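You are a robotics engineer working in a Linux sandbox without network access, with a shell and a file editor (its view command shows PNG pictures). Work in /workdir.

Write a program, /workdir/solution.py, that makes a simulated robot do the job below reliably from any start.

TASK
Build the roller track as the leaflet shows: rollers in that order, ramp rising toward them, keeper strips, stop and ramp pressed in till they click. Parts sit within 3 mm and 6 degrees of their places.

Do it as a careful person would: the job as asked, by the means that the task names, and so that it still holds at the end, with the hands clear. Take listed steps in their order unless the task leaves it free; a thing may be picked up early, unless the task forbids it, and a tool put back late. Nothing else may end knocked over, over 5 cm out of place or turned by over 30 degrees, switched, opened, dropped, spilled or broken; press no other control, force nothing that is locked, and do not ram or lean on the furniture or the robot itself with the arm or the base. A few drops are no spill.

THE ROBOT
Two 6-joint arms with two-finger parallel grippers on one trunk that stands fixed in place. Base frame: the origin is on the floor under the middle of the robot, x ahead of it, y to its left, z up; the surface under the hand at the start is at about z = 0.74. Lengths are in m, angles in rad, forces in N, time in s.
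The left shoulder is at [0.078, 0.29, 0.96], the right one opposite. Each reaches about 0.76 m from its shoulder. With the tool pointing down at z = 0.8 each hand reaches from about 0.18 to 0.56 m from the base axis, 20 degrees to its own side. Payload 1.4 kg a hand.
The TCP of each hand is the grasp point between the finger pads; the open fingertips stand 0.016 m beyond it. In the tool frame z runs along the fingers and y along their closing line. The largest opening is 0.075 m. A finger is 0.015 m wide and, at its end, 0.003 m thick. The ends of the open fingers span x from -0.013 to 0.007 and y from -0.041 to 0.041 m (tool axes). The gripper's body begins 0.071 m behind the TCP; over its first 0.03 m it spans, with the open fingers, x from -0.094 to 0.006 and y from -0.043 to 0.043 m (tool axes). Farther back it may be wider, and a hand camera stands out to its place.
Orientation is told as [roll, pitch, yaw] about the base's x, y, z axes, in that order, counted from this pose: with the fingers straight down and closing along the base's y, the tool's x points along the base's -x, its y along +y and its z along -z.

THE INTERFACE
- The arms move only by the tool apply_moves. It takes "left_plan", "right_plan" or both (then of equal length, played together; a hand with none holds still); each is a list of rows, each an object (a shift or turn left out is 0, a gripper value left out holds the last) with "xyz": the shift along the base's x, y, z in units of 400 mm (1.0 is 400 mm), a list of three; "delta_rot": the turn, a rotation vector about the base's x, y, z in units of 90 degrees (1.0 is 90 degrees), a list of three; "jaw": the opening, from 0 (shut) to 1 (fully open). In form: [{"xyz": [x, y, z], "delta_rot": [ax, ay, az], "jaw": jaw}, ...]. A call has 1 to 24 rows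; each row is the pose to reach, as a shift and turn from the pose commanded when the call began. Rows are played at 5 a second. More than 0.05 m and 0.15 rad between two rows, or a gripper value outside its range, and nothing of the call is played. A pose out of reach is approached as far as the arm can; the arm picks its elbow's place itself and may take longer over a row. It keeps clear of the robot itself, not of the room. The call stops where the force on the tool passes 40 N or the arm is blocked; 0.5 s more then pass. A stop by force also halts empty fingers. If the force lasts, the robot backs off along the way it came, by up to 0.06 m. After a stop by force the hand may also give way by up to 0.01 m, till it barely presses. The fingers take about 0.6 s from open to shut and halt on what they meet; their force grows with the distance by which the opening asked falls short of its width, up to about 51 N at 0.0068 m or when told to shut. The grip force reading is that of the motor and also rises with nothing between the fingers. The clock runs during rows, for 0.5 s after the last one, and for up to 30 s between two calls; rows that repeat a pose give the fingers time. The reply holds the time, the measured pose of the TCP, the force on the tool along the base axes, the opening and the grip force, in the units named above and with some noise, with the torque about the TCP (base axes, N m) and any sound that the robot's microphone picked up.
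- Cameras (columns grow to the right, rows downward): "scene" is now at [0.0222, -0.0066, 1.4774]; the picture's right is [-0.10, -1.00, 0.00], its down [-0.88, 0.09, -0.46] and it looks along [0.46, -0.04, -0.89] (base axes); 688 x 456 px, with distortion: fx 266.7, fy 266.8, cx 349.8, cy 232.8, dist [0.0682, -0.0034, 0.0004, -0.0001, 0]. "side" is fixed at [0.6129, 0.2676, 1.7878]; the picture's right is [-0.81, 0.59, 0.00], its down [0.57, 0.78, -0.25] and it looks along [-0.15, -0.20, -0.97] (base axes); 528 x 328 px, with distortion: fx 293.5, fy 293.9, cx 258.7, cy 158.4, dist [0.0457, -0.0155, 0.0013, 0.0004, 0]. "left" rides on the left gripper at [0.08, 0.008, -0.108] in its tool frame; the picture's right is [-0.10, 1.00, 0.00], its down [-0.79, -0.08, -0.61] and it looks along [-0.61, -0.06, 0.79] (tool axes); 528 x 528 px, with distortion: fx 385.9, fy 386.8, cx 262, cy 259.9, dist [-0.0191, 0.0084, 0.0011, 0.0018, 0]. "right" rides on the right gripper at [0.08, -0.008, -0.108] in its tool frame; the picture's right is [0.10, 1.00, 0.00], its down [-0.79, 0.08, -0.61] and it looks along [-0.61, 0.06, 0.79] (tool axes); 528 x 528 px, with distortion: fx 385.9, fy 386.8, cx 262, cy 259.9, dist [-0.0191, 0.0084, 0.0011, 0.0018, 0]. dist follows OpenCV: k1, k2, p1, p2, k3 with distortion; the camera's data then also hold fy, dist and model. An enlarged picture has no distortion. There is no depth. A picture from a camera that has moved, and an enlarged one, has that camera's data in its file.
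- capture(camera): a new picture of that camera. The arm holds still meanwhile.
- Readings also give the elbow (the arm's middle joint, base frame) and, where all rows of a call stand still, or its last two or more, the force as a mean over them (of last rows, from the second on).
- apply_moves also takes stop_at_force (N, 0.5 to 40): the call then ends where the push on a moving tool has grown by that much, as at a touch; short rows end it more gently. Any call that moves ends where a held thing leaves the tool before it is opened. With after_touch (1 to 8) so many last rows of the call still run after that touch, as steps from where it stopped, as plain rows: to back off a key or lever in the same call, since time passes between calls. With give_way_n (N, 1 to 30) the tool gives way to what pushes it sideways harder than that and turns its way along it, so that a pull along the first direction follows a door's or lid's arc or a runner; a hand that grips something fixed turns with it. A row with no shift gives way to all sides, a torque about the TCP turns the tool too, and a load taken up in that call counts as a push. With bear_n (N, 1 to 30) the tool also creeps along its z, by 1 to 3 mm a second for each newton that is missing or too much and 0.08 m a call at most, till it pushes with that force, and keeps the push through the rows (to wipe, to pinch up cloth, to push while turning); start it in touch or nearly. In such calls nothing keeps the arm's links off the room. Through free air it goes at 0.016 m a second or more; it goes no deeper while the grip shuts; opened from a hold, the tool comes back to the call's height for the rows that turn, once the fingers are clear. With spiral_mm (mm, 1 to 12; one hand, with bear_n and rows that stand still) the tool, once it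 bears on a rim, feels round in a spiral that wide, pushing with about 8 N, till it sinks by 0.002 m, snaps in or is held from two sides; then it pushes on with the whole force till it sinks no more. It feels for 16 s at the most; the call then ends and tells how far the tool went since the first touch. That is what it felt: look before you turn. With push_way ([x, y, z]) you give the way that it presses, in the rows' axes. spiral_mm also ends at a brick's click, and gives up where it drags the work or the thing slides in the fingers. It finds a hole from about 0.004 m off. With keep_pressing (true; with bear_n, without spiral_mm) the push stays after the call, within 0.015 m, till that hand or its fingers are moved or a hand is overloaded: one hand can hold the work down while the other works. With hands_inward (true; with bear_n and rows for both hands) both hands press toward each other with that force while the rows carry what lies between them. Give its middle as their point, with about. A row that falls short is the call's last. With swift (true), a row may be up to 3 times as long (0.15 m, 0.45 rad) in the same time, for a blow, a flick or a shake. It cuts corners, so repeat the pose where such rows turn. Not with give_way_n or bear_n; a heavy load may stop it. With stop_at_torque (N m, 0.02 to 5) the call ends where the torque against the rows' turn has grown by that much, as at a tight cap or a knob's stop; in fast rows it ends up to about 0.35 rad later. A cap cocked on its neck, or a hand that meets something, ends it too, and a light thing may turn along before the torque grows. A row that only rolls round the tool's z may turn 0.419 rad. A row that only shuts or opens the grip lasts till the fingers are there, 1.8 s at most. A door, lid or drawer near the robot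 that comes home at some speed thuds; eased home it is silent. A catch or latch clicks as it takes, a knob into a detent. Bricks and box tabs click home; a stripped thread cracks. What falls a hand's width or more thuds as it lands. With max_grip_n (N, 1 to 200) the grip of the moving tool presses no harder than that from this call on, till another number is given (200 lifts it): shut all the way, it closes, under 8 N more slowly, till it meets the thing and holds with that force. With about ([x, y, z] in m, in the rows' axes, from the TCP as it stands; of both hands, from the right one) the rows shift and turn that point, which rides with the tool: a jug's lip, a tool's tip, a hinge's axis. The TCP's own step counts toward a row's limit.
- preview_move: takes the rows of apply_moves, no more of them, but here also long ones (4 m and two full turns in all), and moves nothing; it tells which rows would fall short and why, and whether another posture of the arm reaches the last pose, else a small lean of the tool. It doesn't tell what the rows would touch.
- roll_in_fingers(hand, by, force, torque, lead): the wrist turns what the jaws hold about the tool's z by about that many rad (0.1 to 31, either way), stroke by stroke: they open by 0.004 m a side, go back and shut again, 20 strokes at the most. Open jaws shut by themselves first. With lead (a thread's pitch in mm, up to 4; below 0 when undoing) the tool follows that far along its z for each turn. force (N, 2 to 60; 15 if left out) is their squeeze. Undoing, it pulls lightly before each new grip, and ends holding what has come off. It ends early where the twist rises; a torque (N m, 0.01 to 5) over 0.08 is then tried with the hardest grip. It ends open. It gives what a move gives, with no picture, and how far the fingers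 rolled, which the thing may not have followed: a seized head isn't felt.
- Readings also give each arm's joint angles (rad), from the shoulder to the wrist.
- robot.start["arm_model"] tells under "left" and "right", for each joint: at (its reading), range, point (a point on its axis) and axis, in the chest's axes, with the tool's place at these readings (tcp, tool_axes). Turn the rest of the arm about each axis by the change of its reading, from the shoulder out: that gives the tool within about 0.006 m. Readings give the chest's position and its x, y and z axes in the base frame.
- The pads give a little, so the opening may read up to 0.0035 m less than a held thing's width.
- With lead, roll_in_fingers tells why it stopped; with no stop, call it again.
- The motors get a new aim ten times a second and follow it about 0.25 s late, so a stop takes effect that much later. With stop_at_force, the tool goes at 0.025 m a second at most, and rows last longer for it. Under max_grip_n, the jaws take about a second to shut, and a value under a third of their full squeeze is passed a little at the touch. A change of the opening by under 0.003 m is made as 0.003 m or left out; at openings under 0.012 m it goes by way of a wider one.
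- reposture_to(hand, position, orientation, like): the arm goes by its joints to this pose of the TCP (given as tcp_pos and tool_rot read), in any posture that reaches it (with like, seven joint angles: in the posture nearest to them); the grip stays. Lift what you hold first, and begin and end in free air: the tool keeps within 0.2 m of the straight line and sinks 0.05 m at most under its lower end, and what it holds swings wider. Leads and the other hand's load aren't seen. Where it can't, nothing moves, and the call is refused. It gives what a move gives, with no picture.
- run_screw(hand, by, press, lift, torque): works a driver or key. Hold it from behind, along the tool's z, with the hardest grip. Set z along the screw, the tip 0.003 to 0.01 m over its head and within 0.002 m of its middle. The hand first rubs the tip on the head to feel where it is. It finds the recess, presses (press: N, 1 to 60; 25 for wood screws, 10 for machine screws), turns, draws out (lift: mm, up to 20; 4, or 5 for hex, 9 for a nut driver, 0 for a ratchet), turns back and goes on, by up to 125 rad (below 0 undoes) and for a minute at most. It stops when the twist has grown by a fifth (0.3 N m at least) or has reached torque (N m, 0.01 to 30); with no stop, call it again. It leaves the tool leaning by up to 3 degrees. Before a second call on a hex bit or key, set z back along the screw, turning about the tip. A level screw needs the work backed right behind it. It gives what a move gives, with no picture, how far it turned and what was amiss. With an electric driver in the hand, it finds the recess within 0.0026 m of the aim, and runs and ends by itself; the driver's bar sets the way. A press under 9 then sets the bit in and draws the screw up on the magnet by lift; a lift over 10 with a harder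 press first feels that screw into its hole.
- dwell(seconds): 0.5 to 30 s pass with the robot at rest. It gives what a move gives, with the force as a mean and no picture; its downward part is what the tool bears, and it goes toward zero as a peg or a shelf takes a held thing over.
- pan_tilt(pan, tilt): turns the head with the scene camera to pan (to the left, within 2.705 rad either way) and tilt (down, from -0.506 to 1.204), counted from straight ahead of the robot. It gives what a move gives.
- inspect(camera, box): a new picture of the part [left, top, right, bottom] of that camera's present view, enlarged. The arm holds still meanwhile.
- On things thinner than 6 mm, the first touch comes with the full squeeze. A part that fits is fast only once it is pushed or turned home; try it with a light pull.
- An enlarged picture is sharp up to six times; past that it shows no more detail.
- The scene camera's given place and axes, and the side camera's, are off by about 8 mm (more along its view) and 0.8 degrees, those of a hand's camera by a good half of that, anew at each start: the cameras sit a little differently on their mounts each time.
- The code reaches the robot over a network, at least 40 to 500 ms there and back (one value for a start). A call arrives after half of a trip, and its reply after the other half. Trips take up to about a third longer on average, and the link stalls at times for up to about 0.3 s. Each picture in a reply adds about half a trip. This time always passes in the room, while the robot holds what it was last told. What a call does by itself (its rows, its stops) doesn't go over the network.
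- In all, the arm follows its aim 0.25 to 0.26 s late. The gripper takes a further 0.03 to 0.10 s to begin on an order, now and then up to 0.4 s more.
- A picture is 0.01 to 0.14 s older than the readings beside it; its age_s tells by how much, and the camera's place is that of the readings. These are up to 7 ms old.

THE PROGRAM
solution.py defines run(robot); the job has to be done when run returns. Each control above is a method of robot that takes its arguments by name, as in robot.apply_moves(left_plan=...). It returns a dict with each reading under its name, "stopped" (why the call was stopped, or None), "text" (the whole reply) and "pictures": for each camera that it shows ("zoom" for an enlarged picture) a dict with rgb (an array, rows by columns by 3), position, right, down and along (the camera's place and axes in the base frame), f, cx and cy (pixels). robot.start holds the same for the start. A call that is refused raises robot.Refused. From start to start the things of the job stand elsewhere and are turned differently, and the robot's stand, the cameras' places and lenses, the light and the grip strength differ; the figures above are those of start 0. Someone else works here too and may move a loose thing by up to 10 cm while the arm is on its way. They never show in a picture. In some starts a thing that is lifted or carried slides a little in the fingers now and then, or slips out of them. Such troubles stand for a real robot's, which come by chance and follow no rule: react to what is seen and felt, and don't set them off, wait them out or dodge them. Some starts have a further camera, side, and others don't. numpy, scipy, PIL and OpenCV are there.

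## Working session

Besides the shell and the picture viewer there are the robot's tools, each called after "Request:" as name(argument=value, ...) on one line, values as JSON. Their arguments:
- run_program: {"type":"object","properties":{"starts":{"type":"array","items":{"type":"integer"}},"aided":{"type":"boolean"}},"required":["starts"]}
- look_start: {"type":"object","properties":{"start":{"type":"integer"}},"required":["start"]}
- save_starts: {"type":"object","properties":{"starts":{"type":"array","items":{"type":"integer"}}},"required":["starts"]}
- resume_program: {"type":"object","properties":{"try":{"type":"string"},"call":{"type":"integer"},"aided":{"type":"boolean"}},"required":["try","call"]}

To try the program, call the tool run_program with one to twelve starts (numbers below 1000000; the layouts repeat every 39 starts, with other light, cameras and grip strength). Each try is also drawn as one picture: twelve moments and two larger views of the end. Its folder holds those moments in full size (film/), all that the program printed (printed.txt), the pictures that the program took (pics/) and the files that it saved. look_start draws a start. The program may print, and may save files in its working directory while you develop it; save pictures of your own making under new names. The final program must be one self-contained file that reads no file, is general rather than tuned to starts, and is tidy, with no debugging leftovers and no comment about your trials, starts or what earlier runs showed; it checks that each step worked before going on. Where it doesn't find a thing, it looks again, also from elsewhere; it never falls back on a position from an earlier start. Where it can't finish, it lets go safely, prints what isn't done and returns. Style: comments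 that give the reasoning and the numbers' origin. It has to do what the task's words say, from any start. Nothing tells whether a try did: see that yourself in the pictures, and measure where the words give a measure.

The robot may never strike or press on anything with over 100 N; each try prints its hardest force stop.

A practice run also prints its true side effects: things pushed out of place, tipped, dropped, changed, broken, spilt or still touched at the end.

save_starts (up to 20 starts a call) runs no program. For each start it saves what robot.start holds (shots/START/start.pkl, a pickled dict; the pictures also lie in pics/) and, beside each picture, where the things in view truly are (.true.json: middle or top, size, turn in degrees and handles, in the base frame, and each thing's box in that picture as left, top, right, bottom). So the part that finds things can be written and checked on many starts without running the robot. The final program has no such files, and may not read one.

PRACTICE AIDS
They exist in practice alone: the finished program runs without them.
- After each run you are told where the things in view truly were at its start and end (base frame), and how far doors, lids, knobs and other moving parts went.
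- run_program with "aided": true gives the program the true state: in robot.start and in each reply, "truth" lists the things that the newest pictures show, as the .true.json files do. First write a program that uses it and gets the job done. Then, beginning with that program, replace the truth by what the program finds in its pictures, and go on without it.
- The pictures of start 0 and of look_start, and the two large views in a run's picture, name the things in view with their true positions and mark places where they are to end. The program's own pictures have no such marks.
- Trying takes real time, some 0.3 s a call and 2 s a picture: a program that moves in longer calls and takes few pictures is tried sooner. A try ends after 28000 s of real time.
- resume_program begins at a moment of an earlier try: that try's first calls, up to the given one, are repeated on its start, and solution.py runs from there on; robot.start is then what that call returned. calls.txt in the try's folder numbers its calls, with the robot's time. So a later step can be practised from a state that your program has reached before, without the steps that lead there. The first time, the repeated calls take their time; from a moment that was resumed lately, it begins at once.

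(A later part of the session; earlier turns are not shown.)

```bash
cd /workdir && cat src/10_geom.py src/15_arm.py src/20_shape.py src/25_parts.py
```

```text
import time

import cv2
import numpy as np
from scipy.spatial import ConvexHull
from scipy.spatial.transform import Rotation

MM = 1e-3
DEG = np.pi / 180
HANDS = ("left", "right")
SIDE = {"left": 1, "right": -1}
OTHER = {"left": "right", "right": "left"}
TABLE = 0.74
UP = np.array([0.0, 0.0, 1.0])
DOWN = np.diag([-1.0, 1.0, -1.0])  # tool axes at roll = pitch = yaw = 0


# ---------------------------------------------------------------- rigid motions

def rot(v):
    return cv2.Rodrigues(np.asarray(v, float))[0]


def rot_x(a):
    return rot([a, 0, 0])


def rot_y(a):
    return rot([0, a, 0])


def rot_z(a):
    return rot([0, 0, a])


def log_rot(R):
    return Rotation.from_matrix(R).as_rotvec()


def pose(R=None, p=(0, 0, 0)):
    T = np.eye(4)
    if R is not None:
        T[:3, :3] = R
    T[:3, 3] = p
    return T


def shift(x, y, z):
    return pose(None, (x, y, z))


def inv(T):
    return pose(T[:3, :3].T, -T[:3, :3].T @ T[:3, 3])


def apply(T, P):
    return np.asarray(P) @ T[:3, :3].T + T[:3, 3]


def motion(v):
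    """Pose from a small shift v[:3] and a turn v[3:]."""
    return pose(rot(v[3:]), v[:3])


def log_pose(T):
    return np.r_[T[:3, 3], log_rot(T[:3, :3])]


def skew(p):
    return np.array([[0, -p[2], p[1]], [p[2], 0, -p[0]], [-p[1], p[0], 0]])


def adjoint(T):
    """Carries a small motion from the frame T into T's parent frame."""
    R = T[:3, :3]
    return np.block([[R, skew(T[:3, 3]) @ R], [np.zeros((3, 3)), R]])


def unit(v):
    v = np.asarray(v, float)
    return v / np.maximum(np.linalg.norm(v, axis=-1, keepdims=True), 1e-12)


def norm(v):
    return float(np.linalg.norm(v))


def wrap(a):
    return (a + np.pi) % (2 * np.pi) - np.pi


def apart(A, B):
    """Distance and angle between two poses."""
    return norm(A[:3, 3] - B[:3, 3]), norm(log_rot(A[:3, :3] @ B[:3, :3].T))


def blend(A, B, t):
    turn = log_rot(B[:3, :3] @ A[:3, :3].T)
    return pose(rot(turn * t) @ A[:3, :3], A[:3, 3] + (B[:3, 3] - A[:3, 3]) * t)


def moved(T, d):
    """T shifted by d along the parent's axes."""
    return shift(*d) @ T


def heading(v):
    return float(np.arctan2(v[1], v[0]))


# ---------------------------------------------------------------- the arm's geometry

# Ranges, and the joints' places at zero angles (from robot.start["arm_model"]; the same for both
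# arms but mirrored).
Q_LOW = np.array([-2.583, -1.535, 0.035, -1.535, 0.035, -2.059])
Q_HIGH = np.array([3.019, 2.059, 3.054, 1.535, 3.106, 2.059])
UPPER_ARM, FOREARM, WRIST_LINK = 0.264, float(np.hypot(0.06, 0.245)), 0.074
WRIST_TO_TCP = np.array([0.044, 0.0, 0.1663])  # tool axes


def chain(hand, q):
    """Tool pose, and a point on and the direction of each joint's axis, at joint angles q."""
    s = SIDE[hand]
    points = np.array([[0.06, 0.3 * s, 0.96], [0.08, 0.3 * s, 0.96], [0.08, 0.3 * s, 1.224],
                       [0.02, 0.3 * s, 1.469], [0.02, 0.3 * s, 1.543], [0.02, 0.3 * s, 1.543]])
    axes = np.array([[0, 0, -s], [0, 1, 0], [0, 1, 0], [0, 1, 0], [-s, 0, 0], [0, 1, 0]], float)
    T = np.eye(4)
    for i in range(6):
        R = rot(axes[i] * q[i])
        T = T @ pose(R, points[i] - R @ points[i])
        points[i], axes[i] = apply(T, points[i]), T[:3, :3] @ axes[i]
    return T @ pose([[1, 0, 0], [0, 0, -s], [0, s, 0]], [0.064, 0.1337 * s, 1.543]), points, axes


def joint_angles(hand, T):
    """Joint angles for the tool pose T, elbow up, and by how much the arm could still stretch."""
    s = SIDE[hand]
    R = T[:3, :3]
    W = T[:3, 3] - R @ WRIST_TO_TCP - [0.06, 0.3 * s, 0.96]
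    swing = heading(W)
    L = rot_z(-swing) @ R
    q5 = np.arccos(np.clip(-s * L[1, 2], -1, 1))
    pitch = np.arctan2(L[0, 2], L[2, 2]) % (2 * np.pi)
    out = np.hypot(W[0], W[1]) - 0.02 - WRIST_LINK * np.sin(pitch)
    high = W[2] - WRIST_LINK * np.cos(pitch)
    span = np.hypot(out, high)
    bend = np.arccos(np.clip((span ** 2 - UPPER_ARM ** 2 - FOREARM ** 2) / (2 * UPPER_ARM * FOREARM), -1, 1))
    q2 = np.arctan2(out, high) - np.arctan2(FOREARM * np.sin(bend), UPPER_ARM + FOREARM * np.cos(bend))
    q3 = bend + np.arctan2(0.06, 0.245)
    q6 = np.arctan2(*(np.array([np.cos(pitch), 0, -np.sin(pitch)]) @ L)[[1, 0]]) * s
    return np.array([-s * swing, q2, q3, pitch - q2 - q3, q5, q6]), UPPER_ARM + FOREARM - span


# ---------------------------------------------------------------- shapes

def box(x0, x1, y0, y1, z0, z1):
    return np.array([[x, y, z] for x in (x0, x1) for y in (y0, y1) for z in (z0, z1)], float)


def prism(xz, y0, y1):
    return np.array([[x, y, z] for x, z in xz for y in (y0, y1)], float)


def drum(radius, y0, y1, facets):
    angles = (np.arange(facets) + 0.5) * 2 * np.pi / facets
    return prism(radius * np.c_[np.cos(angles), np.sin(angles)], y0, y1)


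def face_planes(V):
    E = ConvexHull(V).equations
    return E[np.unique(np.round(E, 5) + 0.0, axis=0, return_index=True)[1]]


class Shape:
    """A thing as convex solids (they hide and collide) and edges (they show in pictures).

    All is given in mm. An edge may be rounded: then it is the axis of the rounding,
    and the outline that a camera sees lies one radius beside it.
    """

    def __init__(self):
        self.corners, self.planes, self.edges = [], [], []

    def solid(self, V):
        self.corners.append(V * MM)
        self.planes.append(face_planes(V * MM))

    def line(self, a, b, weight=1.0):
        self.edges.append(np.r_[np.multiply(a, MM), np.multiply(b, MM), np.zeros(7), weight, weight])

    def path(self, points, weight=1.0):
            self.line(a, b, weight)

    def body(self, V, radius=0.0, crease=0.5, keep=None):
        """A convex solid with its own edges; crease weighs those inside its outline."""
        self.solid(V)
        planes = face_planes(V)
        on = np.abs(V @ planes[:, :3].T + planes[:, 3]) < 1e-3
        core = np.array([v + np.linalg.lstsq(planes[o, :3], np.full(o.sum(), -radius), rcond=None)[0]
                         for v, o in zip(V, on)])
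        for i in range(len(V)):
            for j in range(i):
                faces = np.flatnonzero(on[i] & on[j])
                if len(faces) == 2 and (keep is None or keep(V[i], V[j])):
                    n1, n2 = planes[faces, :3]
                    inner = crease if n1 @ n2 < 0.85 else 0.0  # facets of a round face don't show
                    self.edges.append(np.r_[core[i] * MM, core[j] * MM, n1, n2, radius * MM, 1.0, inner])

    def done(self):
        self.edges = np.array(self.edges).reshape(-1, 15)
        self.hull = np.vstack(self.corners)
        self.centres = np.array([V.mean(0) for V in self.corners])
        self.radii = np.array([np.linalg.norm(V - V.mean(0), axis=1).max() for V in self.corners])
        return self

    def skin(self, spacing):
        """Points spread over the solids' faces, about spacing apart, with the corners."""
        points = [self.hull]
        for V, E in zip(self.corners, self.planes):
            for plane in E:
                face = V[np.abs(V @ plane[:3] + plane[3]) < 2e-5]
                axes = np.linalg.svd(face - face.mean(0))[2][:2]
                flat = (face - face[0]) @ axes.T
                a, b = [np.linspace(lo, hi, int((hi - lo) / spacing) + 2) for lo, hi in zip(flat.min(0), flat.max(0))]
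                P = face[0] + np.stack(np.meshgrid(a, b), -1).reshape(-1, 2) @ axes
                points.append(P[(P @ E[:, :3].T + E[:, 3]).max(1) < 2e-5])
                ring = face[cv2.convexHull(flat.astype(np.float32), returnPoints=False)[:, 0]]
                points += [np.linspace(p, q, int(norm(q - p) / spacing) + 2) for p, q in zip(ring, np.roll(ring, 1, 0))]
        P = np.vstack(points)
        P = P[self.gap(P) > -0.2 * MM]
        return P[np.unique(np.round(P / (0.6 * spacing)), axis=0, return_index=True)[1]]

    def hides(self, P, eye, margin):
        """Which of the points P lie behind this shape, grown by margin, as seen from eye."""
        hidden = np.zeros(len(P), bool)
        ray = eye - P
        length = np.einsum("ij,ij->i", ray, ray)
        for E, c, r in zip(self.planes, self.centres, self.radii):
            t = np.clip(np.einsum("ij,ij->i", c - P, ray) / length, 0, 1)
            off = P + ray * t[:, None] - c
            near = np.flatnonzero((np.einsum("ij,ij->i", off, off) < (r + 2 * abs(margin)) ** 2) & ~hidden)
            if len(near):
                a = P[near] @ E[:, :3].T + E[:, 3] - margin
                b = ray[near] @ E[:, :3].T + 1e-12
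                t = -a / b
                hidden[near] = np.where(b < 0, t, 0).max(1).clip(0) < np.where(b > 0, t, 1).min(1).clip(None, 1)
        return hidden

    def gap(self, P):
        """Distance of each point from the shape (a lower bound near edges; below 0 inside)."""
        return np.min([(P @ E[:, :3].T + E[:, 3]).max(1) for E in self.planes], axis=0)


# The parts' sizes, in mm, are measured from enlarged pictures of them.
# Channel frame: origin on the mat under its middle, the arrow points along -x.
NOTCHES = (np.arange(8) - 3.5) * 52


def make_channel():
    s = Shape()
    s.solid(box(-240, 240, -34, 34, 0, 3))
    top = [(-240, 32)]
    for x in NOTCHES:
        top += [(x - 6, 32), (x - 3.4, 29), (x - 3.4, 22), (x + 3.4, 22), (x + 3.4, 29), (x + 6, 32)]
    top.append((240, 32))
    ends = [[(-240, 0), (-240, 32)]]
    for x in NOTCHES:
        ends += [[(x - 3.4, 0), (x - 3.4, 29), (x - 6, 32)], [(x + 3.4, 0), (x + 3.4, 29), (x + 6, 32)]]
    ends.append([(240, 0), (240, 32)])
    for k in (1, -1):
        s.solid(np.array([[x, k * y, z] for x in (-240, 240)
                          for y, z in ((31, 0), (31, 11), (32.4, 14), (34, 14), (34, 0))], float))
        s.solid(box(-240, 240, 22 * k, 25 * k, 0, 22))
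        for a, b in zip(ends[::2], ends[1::2]):
            s.solid(prism(a + b, 22 * k, 25 * k))
        for y in (22 * k, 25 * k):
            # Short edges are all that fixes the place along the channel, so they weigh more.
            for (x0, z0), (x1, z1) in zip(top, top[1:]):
                s.line((x0, y, z0), (x1, y, z1), 1.0 if abs(x1 - x0) > 10 else 2.0)
            s.line((-240, y, 3), (240, y, 3), 0.6)
        for x, z in top:
            s.line((x, 22 * k, z), (x, 25 * k, z), 2.0)
        s.line((-240, 34 * k, 14), (240, 34 * k, 14))
        s.line((-240, 32.4 * k, 14), (240, 32.4 * k, 14), 0.4)
        s.line((-240, 34 * k, 0), (240, 34 * k, 0), 0.3)
        for x in (-206, 0, 206):  # roofed blocks in the groove; a strip goes between two of them
            s.solid(prism([(x - 2, 0), (x - 2, 17), (x, 21), (x + 2, 17), (x + 2, 0)], 25 * k, 31 * k))
        for x in (-240, 240):
            s.path([(x, k * y, z) for y, z in ((34, 0), (34, 14), (32.4, 14))])
            s.path([(x, k * y, z) for y, z in ((31, 3), (25, 3), (25, 32))], 2.0)
            s.line((x, 22 * k, 32), (x, 22 * k, 24), 2.0)
    for x0 in (-240, -213, 204, 237):
        s.solid(box(x0, x0 + 3, -22, 22, 0, 24))
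        for x in (x0, x0 + 3):
            s.line((x, -22, 24), (x, 22, 24), 1.5)
            s.line((x, -22, 3), (x, 22, 3), 1.0 if abs(x) < 240 else 0.0)
    s.path([(-200, -15, 3.2), (-200, 15, 3.2), (-80.3, 15, 3.2), (-80.3, -15, 3.2), (-200, -15, 3.2)])
    return s.done()


def make_roller():
    """Origin in its middle, axle along y."""
    s = Shape()
    s.body(drum(18.08, -20, 20, 24), 1.0, 0.3)
    s.solid(drum(7, -21.5, 21.5, 8))
    s.body(drum(3, -24, 24, 8), 0.0, 0.3)
    return s.done()


def make_strip():
    """Origin under the middle of the web, length along x, head up."""
    s = Shape()
    s.body(box(-101, 101, -2.6, 2.6, 0, 30), 0.9, 0.4)
    s.body(box(-101, 101, -6.6, 6.6, 30, 38), 0.9, 0.4)
    s.edges = [np.r_[e[:13], e[13:] * (1 if abs(e[3] - e[0]) > 0.1 else 3)] for e in s.edges]
    return s.done()


def make_stop():
    """Origin under the middle of the foot, the rubber pad facing +x."""
    s = Shape()
    s.body(box(-11.5, 11.5, -21.6, 21.6, 0, 29.2), 0.5, 0.4)
    s.body(box(-9.5, 9.4, -25, 25, 29.2, 70), 3.6, 0.0)
    s.solid(box(9.4, 10.4, -17, 17, 45.6, 64))
    s.path([(10.4, y, z) for y, z in ((-17, 45.6), (17, 45.6), (17, 64), (-17, 64), (-17, 45.6))], 0.7)
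    return s.done()


def make_ramp():
    """Origin under its middle, the high side facing -x."""
    s = Shape()
    s.body(prism([(-14.6, 0), (14.6, 0), (14.6, 29.7), (-14.6, 41)], -21.6, 21.6), 0.7, 0.35)
    return s.done()


def make_rack():
    """The rollers lie across it, at RACK_SEATS along x."""
    s = Shape()
    s.body(box(-128, 128, -37, 37, 0, 4), 1.0, 0.2)
    for k in (1, -1):
        s.body(box(-114, 114, 22 * k, 28 * k, 4, 26), 0.0, 0.3)
    return s.done()


def make_holder():
    s = Shape()
    s.body(box(-43.6, 43.6, -87, 87, 0, 4), 1.0, 0.2)
    for x in (-34.5, -21.9, 15.5, 28.1):
        for k in (1, -1):
            s.body(box(x, x + 6.4, 55.2 * k, 67.2 * k, 4, 15.5), 0.7, 0.4)
    return s.done()


CHANNEL, ROLLER, STRIP, STOP, RAMP = make_channel(), make_roller(), make_strip(), make_stop(), make_ramp()
RACK, HOLDER = make_rack(), make_holder()
RACK_SEATS = (-99, -33, 33, 99)

# A finger's sections in the tool frame: z, x from, x to, y from, y to (y from the pad's plane).
FINGER = [(15.8, -7, 5.7, 0, 2.7), (-12.5, -30.6, 7, 0.8, 6.6), (-34, -56, 8.1, 1.8, 14.4),
          (-48, -95, 8.7, 2.4, 23), (-71, -95, 9.3, 2.8, 23)]
TIP = FINGER[0][0] * MM
FULL_GAP = 0.075


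def make_gripper(gap):
    """Fingers, body and motor. Its edges are the fingers' outline as their own camera sees it."""
    s = Shape()
    g = gap / 2 / MM
    for k in (1, -1):
        cuts = [[[x, k * (g + y), z] for x in (x0, x1) for y in (y0, y1)] for z, x0, x1, y0, y1 in FINGER]
        for a, b in zip(cuts, cuts[1:]):
            s.solid(np.array(a + b))
        s.path([(x, k * (g + y), z) for x, y, z in ((-7, 0, 15.8), (5.7, 0, 15.8), (5.7, 2.7, 15.8))], 2.0)
        s.path([(x, k * (g + y), z) for x, y, z in ((5.7, 2.7, 15.8), (7, 6.6, -12.5), (9.1, 22.1, -55.3))])
        s.path([(x, k * (g + y), z) for x, y, z in ((-7, 0, 15.8), (-30.6, 0.8, -12.5), (-39, 1.3, -22.6))])
    s.solid(box(-95, 9, -43, 43, -88, -61))
    s.solid(drum(30, -200, -88, 8)[:, [0, 2, 1]] - [44, 0, 0])
    return s.done()
```

```bash
cd /workdir && cat src/30_vision.py src/40_things.py
```

```text
# ---------------------------------------------------------------- pictures

BINS = 8  # edge directions told apart in the coarse search


class Picture:
    """One picture with its camera: projection, and maps of where edges lie."""

    def __init__(self, data, camera):
        self.rgb = data["rgb"]
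        self.camera = camera
        self.size = np.array(self.rgb.shape[1::-1])
        self.f = np.array([data["f"], data.get("fy", data["f"])], float)
        self.c = np.array([data["cx"], data["cy"]], float)
        self.dist = None if data.get("dist") is None else np.array(data["dist"], float)
        axes = np.array([data["right"], data["down"], data["along"]]).T
        self.told = pose(Rotation.from_matrix(axes).as_matrix(), data["position"])
        # The root evens out contrast, so that black parts keep their edges.
        self.tone = cv2.GaussianBlur(np.sqrt(self.rgb.astype(np.float32) + 8), (0, 0), 0.8)
        self.at = self.told  # the camera's pose as it is believed to be
        self._nearest = self._grain = self._paints = None

    def project(self, P):
        xy = P[..., :2] / np.maximum(P[..., 2:], 1e-3)
        if self.dist is not None:
            k1, k2, p1, p2, _ = self.dist
            x, y = xy[..., 0], xy[..., 1]
            r = np.minimum(x * x + y * y, 4.0)
            d = 1 + r * (k1 + r * k2)
            xy = np.stack([x * d + 2 * p1 * x * y + p2 * (r + 2 * x * x),
                           y * d + p1 * (r + 2 * y * y) + 2 * p2 * x * y], -1)
        return xy * self.f + self.c

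    def rays(self, u):
        xy = (np.asarray(u, float).reshape(-1, 2) - self.c) / self.f
        if self.dist is not None:
            xy = cv2.undistortPoints(xy[:, None], np.eye(3), self.dist)[:, 0]
        return np.c_[xy, np.ones(len(xy))]

    def inside(self, u, border=0):
        return np.all((u >= border) & (u <= self.size - 1 - border), axis=-1)

    def pixels(self, P):
        """Where points of the base frame show."""
        return self.project(apply(inv(self.at), P))

    def ground(self, u, z):
        """The points at height z that the pixels u show."""
        ray = self.rays(u) @ self.at[:3, :3].T
        return self.at[:3, 3] + ray * (z - self.at[2, 3]) / ray[:, 2:]

    def paint(self, name):
        """Mask of one of the colours on the bench; the limits lie midway between their hues."""
        if self._paints is None:
            blurred = cv2.GaussianBlur(self.rgb, (0, 0), 1.0).astype(np.float32) / 255
            h, s, v = cv2.split(cv2.cvtColor(blurred, cv2.COLOR_RGB2HSV))
            h = (h + 40) % 360 - 40
            green = (h > 130) & (h < 205) & (s > 0.15)
            mat = green & (v > 0.12)
            mat_s, mat_v = (np.median(s[mat]), np.median(v[mat])) if mat.mean() > 0.02 else (0.3, 0.4)
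            green &= s > 0.62 * mat_s
            vivid = (s > 0.45) & (v > 0.35 * mat_v)
            self._paints = {
                "mat": green & (v > 0.42 * mat_v), "red": vivid & (h < 9), "orange": vivid & (h >= 9) & (h < 36),
                "yellow": vivid & (h >= 36) & (h < 70), "blue": vivid & (h > 207) & (h < 240),
                "white": ~green & (s < 0.4) & (v > 1.15 * mat_v),
                "black": (v < 0.42 * mat_v) | (~green & ~vivid & (v <= 1.15 * mat_v))}
        return self._paints[name]

    def slopes(self):
        return [cv2.Sobel(self.tone, cv2.CV_32F, *d, scale=1 / 8) for d in ((1, 0), (0, 1))]

    @property
    def grain(self):
        """The slope that noise and the mat's mottle give; an edge must stand out of it."""
        if self._grain is None:
            gx, gy = self.slopes()
            self._grain = max(0.035, float(np.percentile(np.sqrt((gx * gx + gy * gy).sum(2))[::3, ::3], 40)))
        return self._grain

    def nearest_edges(self):
        """For each direction and pixel, the nearest edge pixel of about that direction."""
        if self._nearest is None:
            gx, gy = self.slopes()
            xx, xy, yy = (gx * gx).sum(2), (gx * gy).sum(2), (gy * gy).sum(2)
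            angle = 0.5 * np.arctan2(2 * xy, xx - yy)
            strength = np.sqrt(xx + yy)
            gain = 60 / self.grain
            dx, dy = [np.clip(strength * gain * f(angle), -3e4, 3e4).astype(np.int16) for f in (np.cos, np.sin)]
            edge = cv2.Canny(dx, dy, 130, 240, L2gradient=True) > 0
            self._nearest = np.full((BINS,) + edge.shape + (2,), -999, np.int16)
            for b in range(BINS):
                mask = edge & (np.abs(np.sin(angle - b * np.pi / BINS)) < 0.36)
                if mask.any():
                    label = cv2.distanceTransformWithLabels((~mask).astype(np.uint8), cv2.DIST_L2, 3,
                                                            labelType=cv2.DIST_LABEL_PIXEL)[1]
                    self._nearest[b] = np.argwhere(mask)[:, ::-1].astype(np.int16)[label - 1]
        return self._nearest

    def edge_offsets(self, u, n, reach):
        """How far along the normals n the best edge lies from the pixels u (nan: none)."""
        s = np.arange(-reach - 1.5, reach + 1.51, 0.5)
        along = np.c_[n[:, 1], -n[:, 0]]
        profile = 0
        for k in (-1.5, 0, 1.5):
            m = (u[:, None] + n[:, None] * s[:, None] + along[:, None] * k).astype(np.float32)
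            profile = profile + cv2.remap(self.tone, m[..., 0], m[..., 1], cv2.INTER_LINEAR,
                                          borderMode=cv2.BORDER_REPLICATE) / 3
        g = np.linalg.norm(profile[:, 3:] - profile[:, :-3], axis=2) / 1.5
        s = (s[3:] + s[:-3]) / 2
        mid = g[:, 1:-1]
        peak = (mid >= g[:, 2:]) & (mid > g[:, :-2]) & (mid > 1.8 * self.grain)
        merit = peak * np.minimum(mid / self.grain, 10) * np.exp(-(s[1:-1] / (0.7 * reach)) ** 2)
        j = merit.argmax(1) + 1
        i = np.arange(len(j))
        bend = np.minimum(g[i, j - 1] - 2 * g[i, j] + g[i, j + 1], -1e-6)
        return np.where(merit.max(1) > 0, s[j] + 0.25 * (g[i, j - 1] - g[i, j + 1]) / bend, np.nan)


def outline(pic, shape, T, hiders=(), step=5.0):
    """Points on the edges that show of a shape at T: places, edge directions, weights.

    T and the poses of the hiders (shape, pose, margin) are in the camera's frame.
    """
    eye = inv(T)[:3, 3]
    E = shape.edges
    a, d = E[:, :3], E[:, 3:6] - E[:, :3]
    sight = eye - a - d / 2
    span = np.linalg.norm(np.cross(d, unit(sight)), axis=1) / np.linalg.norm(sight, axis=1) * pic.f[0] / step
    count = np.clip(np.round(span), span > 0.4, 200).astype(int)
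    i = np.repeat(np.arange(len(E)), count)
    t = (np.arange(len(i)) - np.repeat(np.cumsum(count) - count, count) + 0.75) / (count[i] + 0.5)
    P, D, E = a[i] + d[i] * t[:, None], unit(d)[i], E[i]
    n1, n2, radius = E[:, 6:9], E[:, 9:12], E[:, 12:13]
    sight = unit(eye - P)
    front1, front2 = [np.einsum("ij,ij->i", n, sight) >= 0 for n in (n1, n2)]
    out = unit(np.cross(D, sight))
    out *= np.sign(np.einsum("ij,ij->i", out, n1 + n2))[:, None]
    rim = front1 != front2
    P = P + radius * np.where(rim[:, None], out, unit(n1 + n2))
    # A rounded edge is tested where the sharp corner of its solid is.
    probe = P + radius * unit(n1 + n2) * 0.75
    w = np.where(rim, E[:, 13], E[:, 14] * front1)
    C = apply(T, P)
    keep = (w > 0) & (C[:, 2] > 0.03) & pic.inside(pic.project(C), 3)
    keep[keep] = ~shape.hides(probe[keep], eye, -0.15 * MM)
    for other, at, margin in hiders:
        back = inv(at)
        keep[keep] = ~other.hides(apply(back, C[keep]), back[:3, 3], margin)
    return P[keep], D[keep], w[keep]


def linearise(pic, P, D, T):
    """Pixels, edge normals, and how a small motion in the shape's frame shifts the edges."""
    C = apply(T, P)
    u = pic.project(C)
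    flow = np.stack([(pic.project(C + T[:3, k] * 1e-5) - u) / 1e-5 for k in range(3)], -1)
    t = unit(np.einsum("ijk,ik->ij", flow, D))
    n = np.c_[-t[:, 1], t[:, 0]]
    push = np.einsum("ij,ijk->ik", n, flow)
    return u, n, np.c_[push, np.cross(P, push)]


class Fit:
    """T: pose in the camera's frame. info: what the picture tells of a motion in the shape's
    frame. share: the part of the outline that lies on edges. seen: the outline's length, px."""

    def __init__(self, T, info=None, share=0.0, seen=0.0, strain=0.0):
        self.T, self.share, self.seen, self.strain = T, share, seen, strain
        self.info = np.zeros((6, 6)) if info is None else info


def search(pic, shape, T, spread, hiders, keep):
    """Coarse search round T: the best few distinct values of xi, for poses T * motion(spread @ xi)."""
    P, D, w = outline(pic, shape, T, hiders, 4.0)
    if len(P) < 12:
        return []
    rng = np.random.default_rng(0)
    pick = rng.permutation(len(P))[:350]
    P, D, w = P[pick], D[pick], w[pick]
    u, n, J = linearise(pic, P, D, T)
    J = J @ spread
    sway = float(np.sqrt(np.mean((J * J).sum(1))))
    if sway < 1.0:
        return [np.zeros(spread.shape[1])]
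    bins = np.round(np.arctan2(n[:, 1], n[:, 0]) / np.pi * BINS).astype(int) % BINS
    nearest = pic.nearest_edges()
    P32, top = P.astype(np.float32), pic.size - 1

    def misses(xi, m=len(P)):
        v = xi @ spread.T
        R = (T[:3, :3] @ Rotation.from_rotvec(v[:, 3:]).as_matrix()).astype(np.float32)
        u = pic.project(P32[:m] @ R.transpose(0, 2, 1) + apply(T, v[:, :3])[:, None].astype(np.float32))
        at = np.clip(u + 0.5, 0, top).astype(int)
        return nearest[bins[:m], at[..., 1], at[..., 0]] - u

    def merit(xi, width, m=len(P)):
        miss = (misses(xi, m) ** 2).sum(2)
        return np.exp(-miss / (2 * width ** 2)) @ w[:m] / w[:m].sum() - 0.002 * (xi * xi).sum(1)

    k = spread.shape[1]
    xi = rng.normal(size=(int(np.clip(12 * sway ** 2, 60, 4000)), k)) * 1.2
    xi[0] = 0
    width = float(np.clip(sway / 4, 1.5, 7))
    xi = xi[np.argsort(-merit(xi, width, min(len(P), 160)))[:int(np.clip(5 * sway, 12, 90))]]
    for width in np.geomspace(width, 1.0, 9):
        miss = misses(xi)
        weight = w / (1 + (miss * miss).sum(2) / width ** 2) ** 2 / (width ** 2 * len(P) / 60)
        JW = J.T * weight[:, None]
        pull = JW @ (miss * n).sum(2)[..., None] - xi[..., None]
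        xi = xi + np.linalg.solve(JW @ J + np.eye(k), pull)[..., 0]
    best = []
    for x in xi[np.argsort(-merit(xi, 1.0))]:
        if all(np.sqrt(np.mean((J @ (x - y)) ** 2)) > 1.2 for y in best):
            best.append(x)
        if len(best) == keep:
            break
    return best


def refine(pic, shape, T0, spread, xi, hiders, reaches=(3.0, 2.0, 1.5)):
    """Pull the outline onto the edges next to it, to a fraction of a pixel."""
    k = spread.shape[1]
    P, D, w = outline(pic, shape, T0 @ motion(spread @ xi), hiders, 4.0)
    if len(P) < 12:
        return Fit(T0)
    # Neighbouring points err alike, so a whole outline counts as 40 independent ones at most.
    trust = 1 / (0.3 ** 2 * max(1.0, w.sum() / 40))
    for reach in reaches:
        u, n, J = linearise(pic, P, D, T0 @ motion(spread @ xi))
        miss = pic.edge_offsets(u, n, reach)
        found = np.isfinite(miss)
        miss, A, step = np.nan_to_num(miss), J @ spread, np.zeros(k)
        for _ in range(3):
            left = miss - A @ step
            weight = found * w * trust / (1 + (left / (0.4 * reach)) ** 2)
            step = np.linalg.solve((A.T * weight) @ A + np.eye(k), (A.T * weight) @ miss - xi)
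        xi = xi + step
    share = (found * w * np.exp(-0.5 * ((miss - A @ step) / 0.7) ** 2)).sum() / w.sum()
    return Fit(T0 @ motion(spread @ xi), (J.T * weight) @ J, share, 4.0 * w.sum(), float(xi @ xi))


def fit_shape(pic, shape, T, spread, hiders=(), keep=3):
    """The pose near T that best explains the picture.

    spread (6 x k) holds the standard motions, in the shape's frame, by which T may be off.
    """
    fits = [refine(pic, shape, T, spread, xi, hiders) for xi in search(pic, shape, T, spread, hiders, keep)]
    return max(fits, key=lambda f: f.share - 0.002 * f.strain, default=Fit(T))


# ---------------------------------------------------------------- the things on the bench

def resting(shape, down):
    """Pose of a shape that lies on the plane z = 0 with its direction `down` downward, centred."""
    down = unit(down)
    axis = np.cross(down, -UP)
    R = rot(unit(axis) * np.arccos(-down[2])) if norm(axis) > 1e-6 else rot_x(np.pi * (down[2] > 0))
    P = shape.hull @ R.T
    return pose(R, -np.r_[(P.min(0) + P.max(0))[:2] / 2, P[:, 2].min()])


class Kind:
    """downs: the directions in the part's frame that can point down when it rests.
    twin: the turn that leaves it looking the same."""

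    def __init__(self, name, shape, paints, downs=((0, 0, -1),), twin=None):
        self.name, self.shape, self.paints, self.twin = name, shape, paints, twin
        self.rests = [resting(shape, d) for d in downs]
        self.middle = (shape.hull.min(0) + shape.hull.max(0)) / 2
        self.skin = shape.skin(0.003)
        self.round = shape is ROLLER


HALF_TURN = pose(rot_z(np.pi))
SIX_WAYS = [(0, 0, -1), (-1, 0, 0), (1, 0, 0), (0, 1, 0), (0, -1, 0)]
ROLLERS = {paint: Kind(paint + " roller", ROLLER, [paint], twin=HALF_TURN) for paint in ("blue", "red", "white")}
# A lying strip rests on its head's side and its web's edge: 4 mm over 30 mm.
KEEPER = Kind("keeper strip", STRIP, ["orange"], [(0, 0, -1), (0, -30, -4), (0, 0, 1)], HALF_TURN)
CARTON_STOP = Kind("stop", STOP, ["yellow", "black"], [(0, 0, -1), (-1, 0, 0.03)] + SIX_WAYS[2:] + [(0, 0, 1)])
ENTRY_RAMP = Kind("ramp", RAMP, ["black"], SIX_WAYS + [(11.3, 0, 29.2)])
TRACK = Kind("channel", CHANNEL, ["white"])
ROLLER_RACK = Kind("rack", RACK, ["black"])
STRIP_HOLDER = Kind("holder", HOLDER, ["black"])


class Thing:
    """A thing and its pose in the base frame. seat: its place in the channel's frame, once there."""

    def __init__(self, kind, T, score=0.0):
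        self.kind, self.shape, self.T, self.score = kind, kind.shape, T, score
        self.seat = None

    @property
    def middle(self):
        return apply(self.T, self.kind.middle)


def hiders_in(pic, things, margin=0.5 * MM):
    back = inv(pic.at)
    return [(t.shape, back @ t.T, margin) for t in things]


def painted(pic, kind, T, hiders):
    """The share of what shows of a part at T (camera's frame) that has its colour, and how much shows."""
    P = kind.skin[::3]
    eye = inv(T)[:3, 3]
    C = apply(T, P[~kind.shape.hides(P, eye, -0.3 * MM)])
    count = len(C)
    C = C[(C[:, 2] > 0.03) & pic.inside(pic.project(C), 1)]
    for other, at, margin in hiders:
        back = inv(at)
        C = C[~other.hides(apply(back, C), back[:3, 3], margin + 0.5 * MM)]
    if len(C) < 8:
        return 0.0, 0.0
    u = pic.project(C)
    u = np.round(u + unit(pic.project(apply(T, kind.middle)) - u) * 1.5).astype(int).clip(0, pic.size - 1)
    hit = np.any([pic.paint(p)[u[:, 1], u[:, 0]] for p in kind.paints], axis=0)
    return float(hit.mean()), len(C) / count


def play(kind, T, shift_sd, turn_sd, axes=np.eye(3)):
    """Spread for a part at T that may be off along and about `axes`, turning about its middle."""
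    frame = pose(T[:3, :3].T @ axes, kind.middle)
    spread = adjoint(frame) * np.r_[np.broadcast_to(shift_sd, 3), np.broadcast_to(turn_sd, 3)]
    if kind.round:
        spread[4] = 0  # a roller's spin doesn't show
    return spread


def silhouette(pic, shape, T, canvas, value=1):
    """Paint a shape at T (base frame) into a canvas of the picture's size."""
    for V in shape.corners:
        u = np.round(pic.pixels(apply(T, V)) * 8).astype(np.int32)
        cv2.fillConvexPoly(canvas, cv2.convexHull(u), value, shift=3)
    return canvas
```

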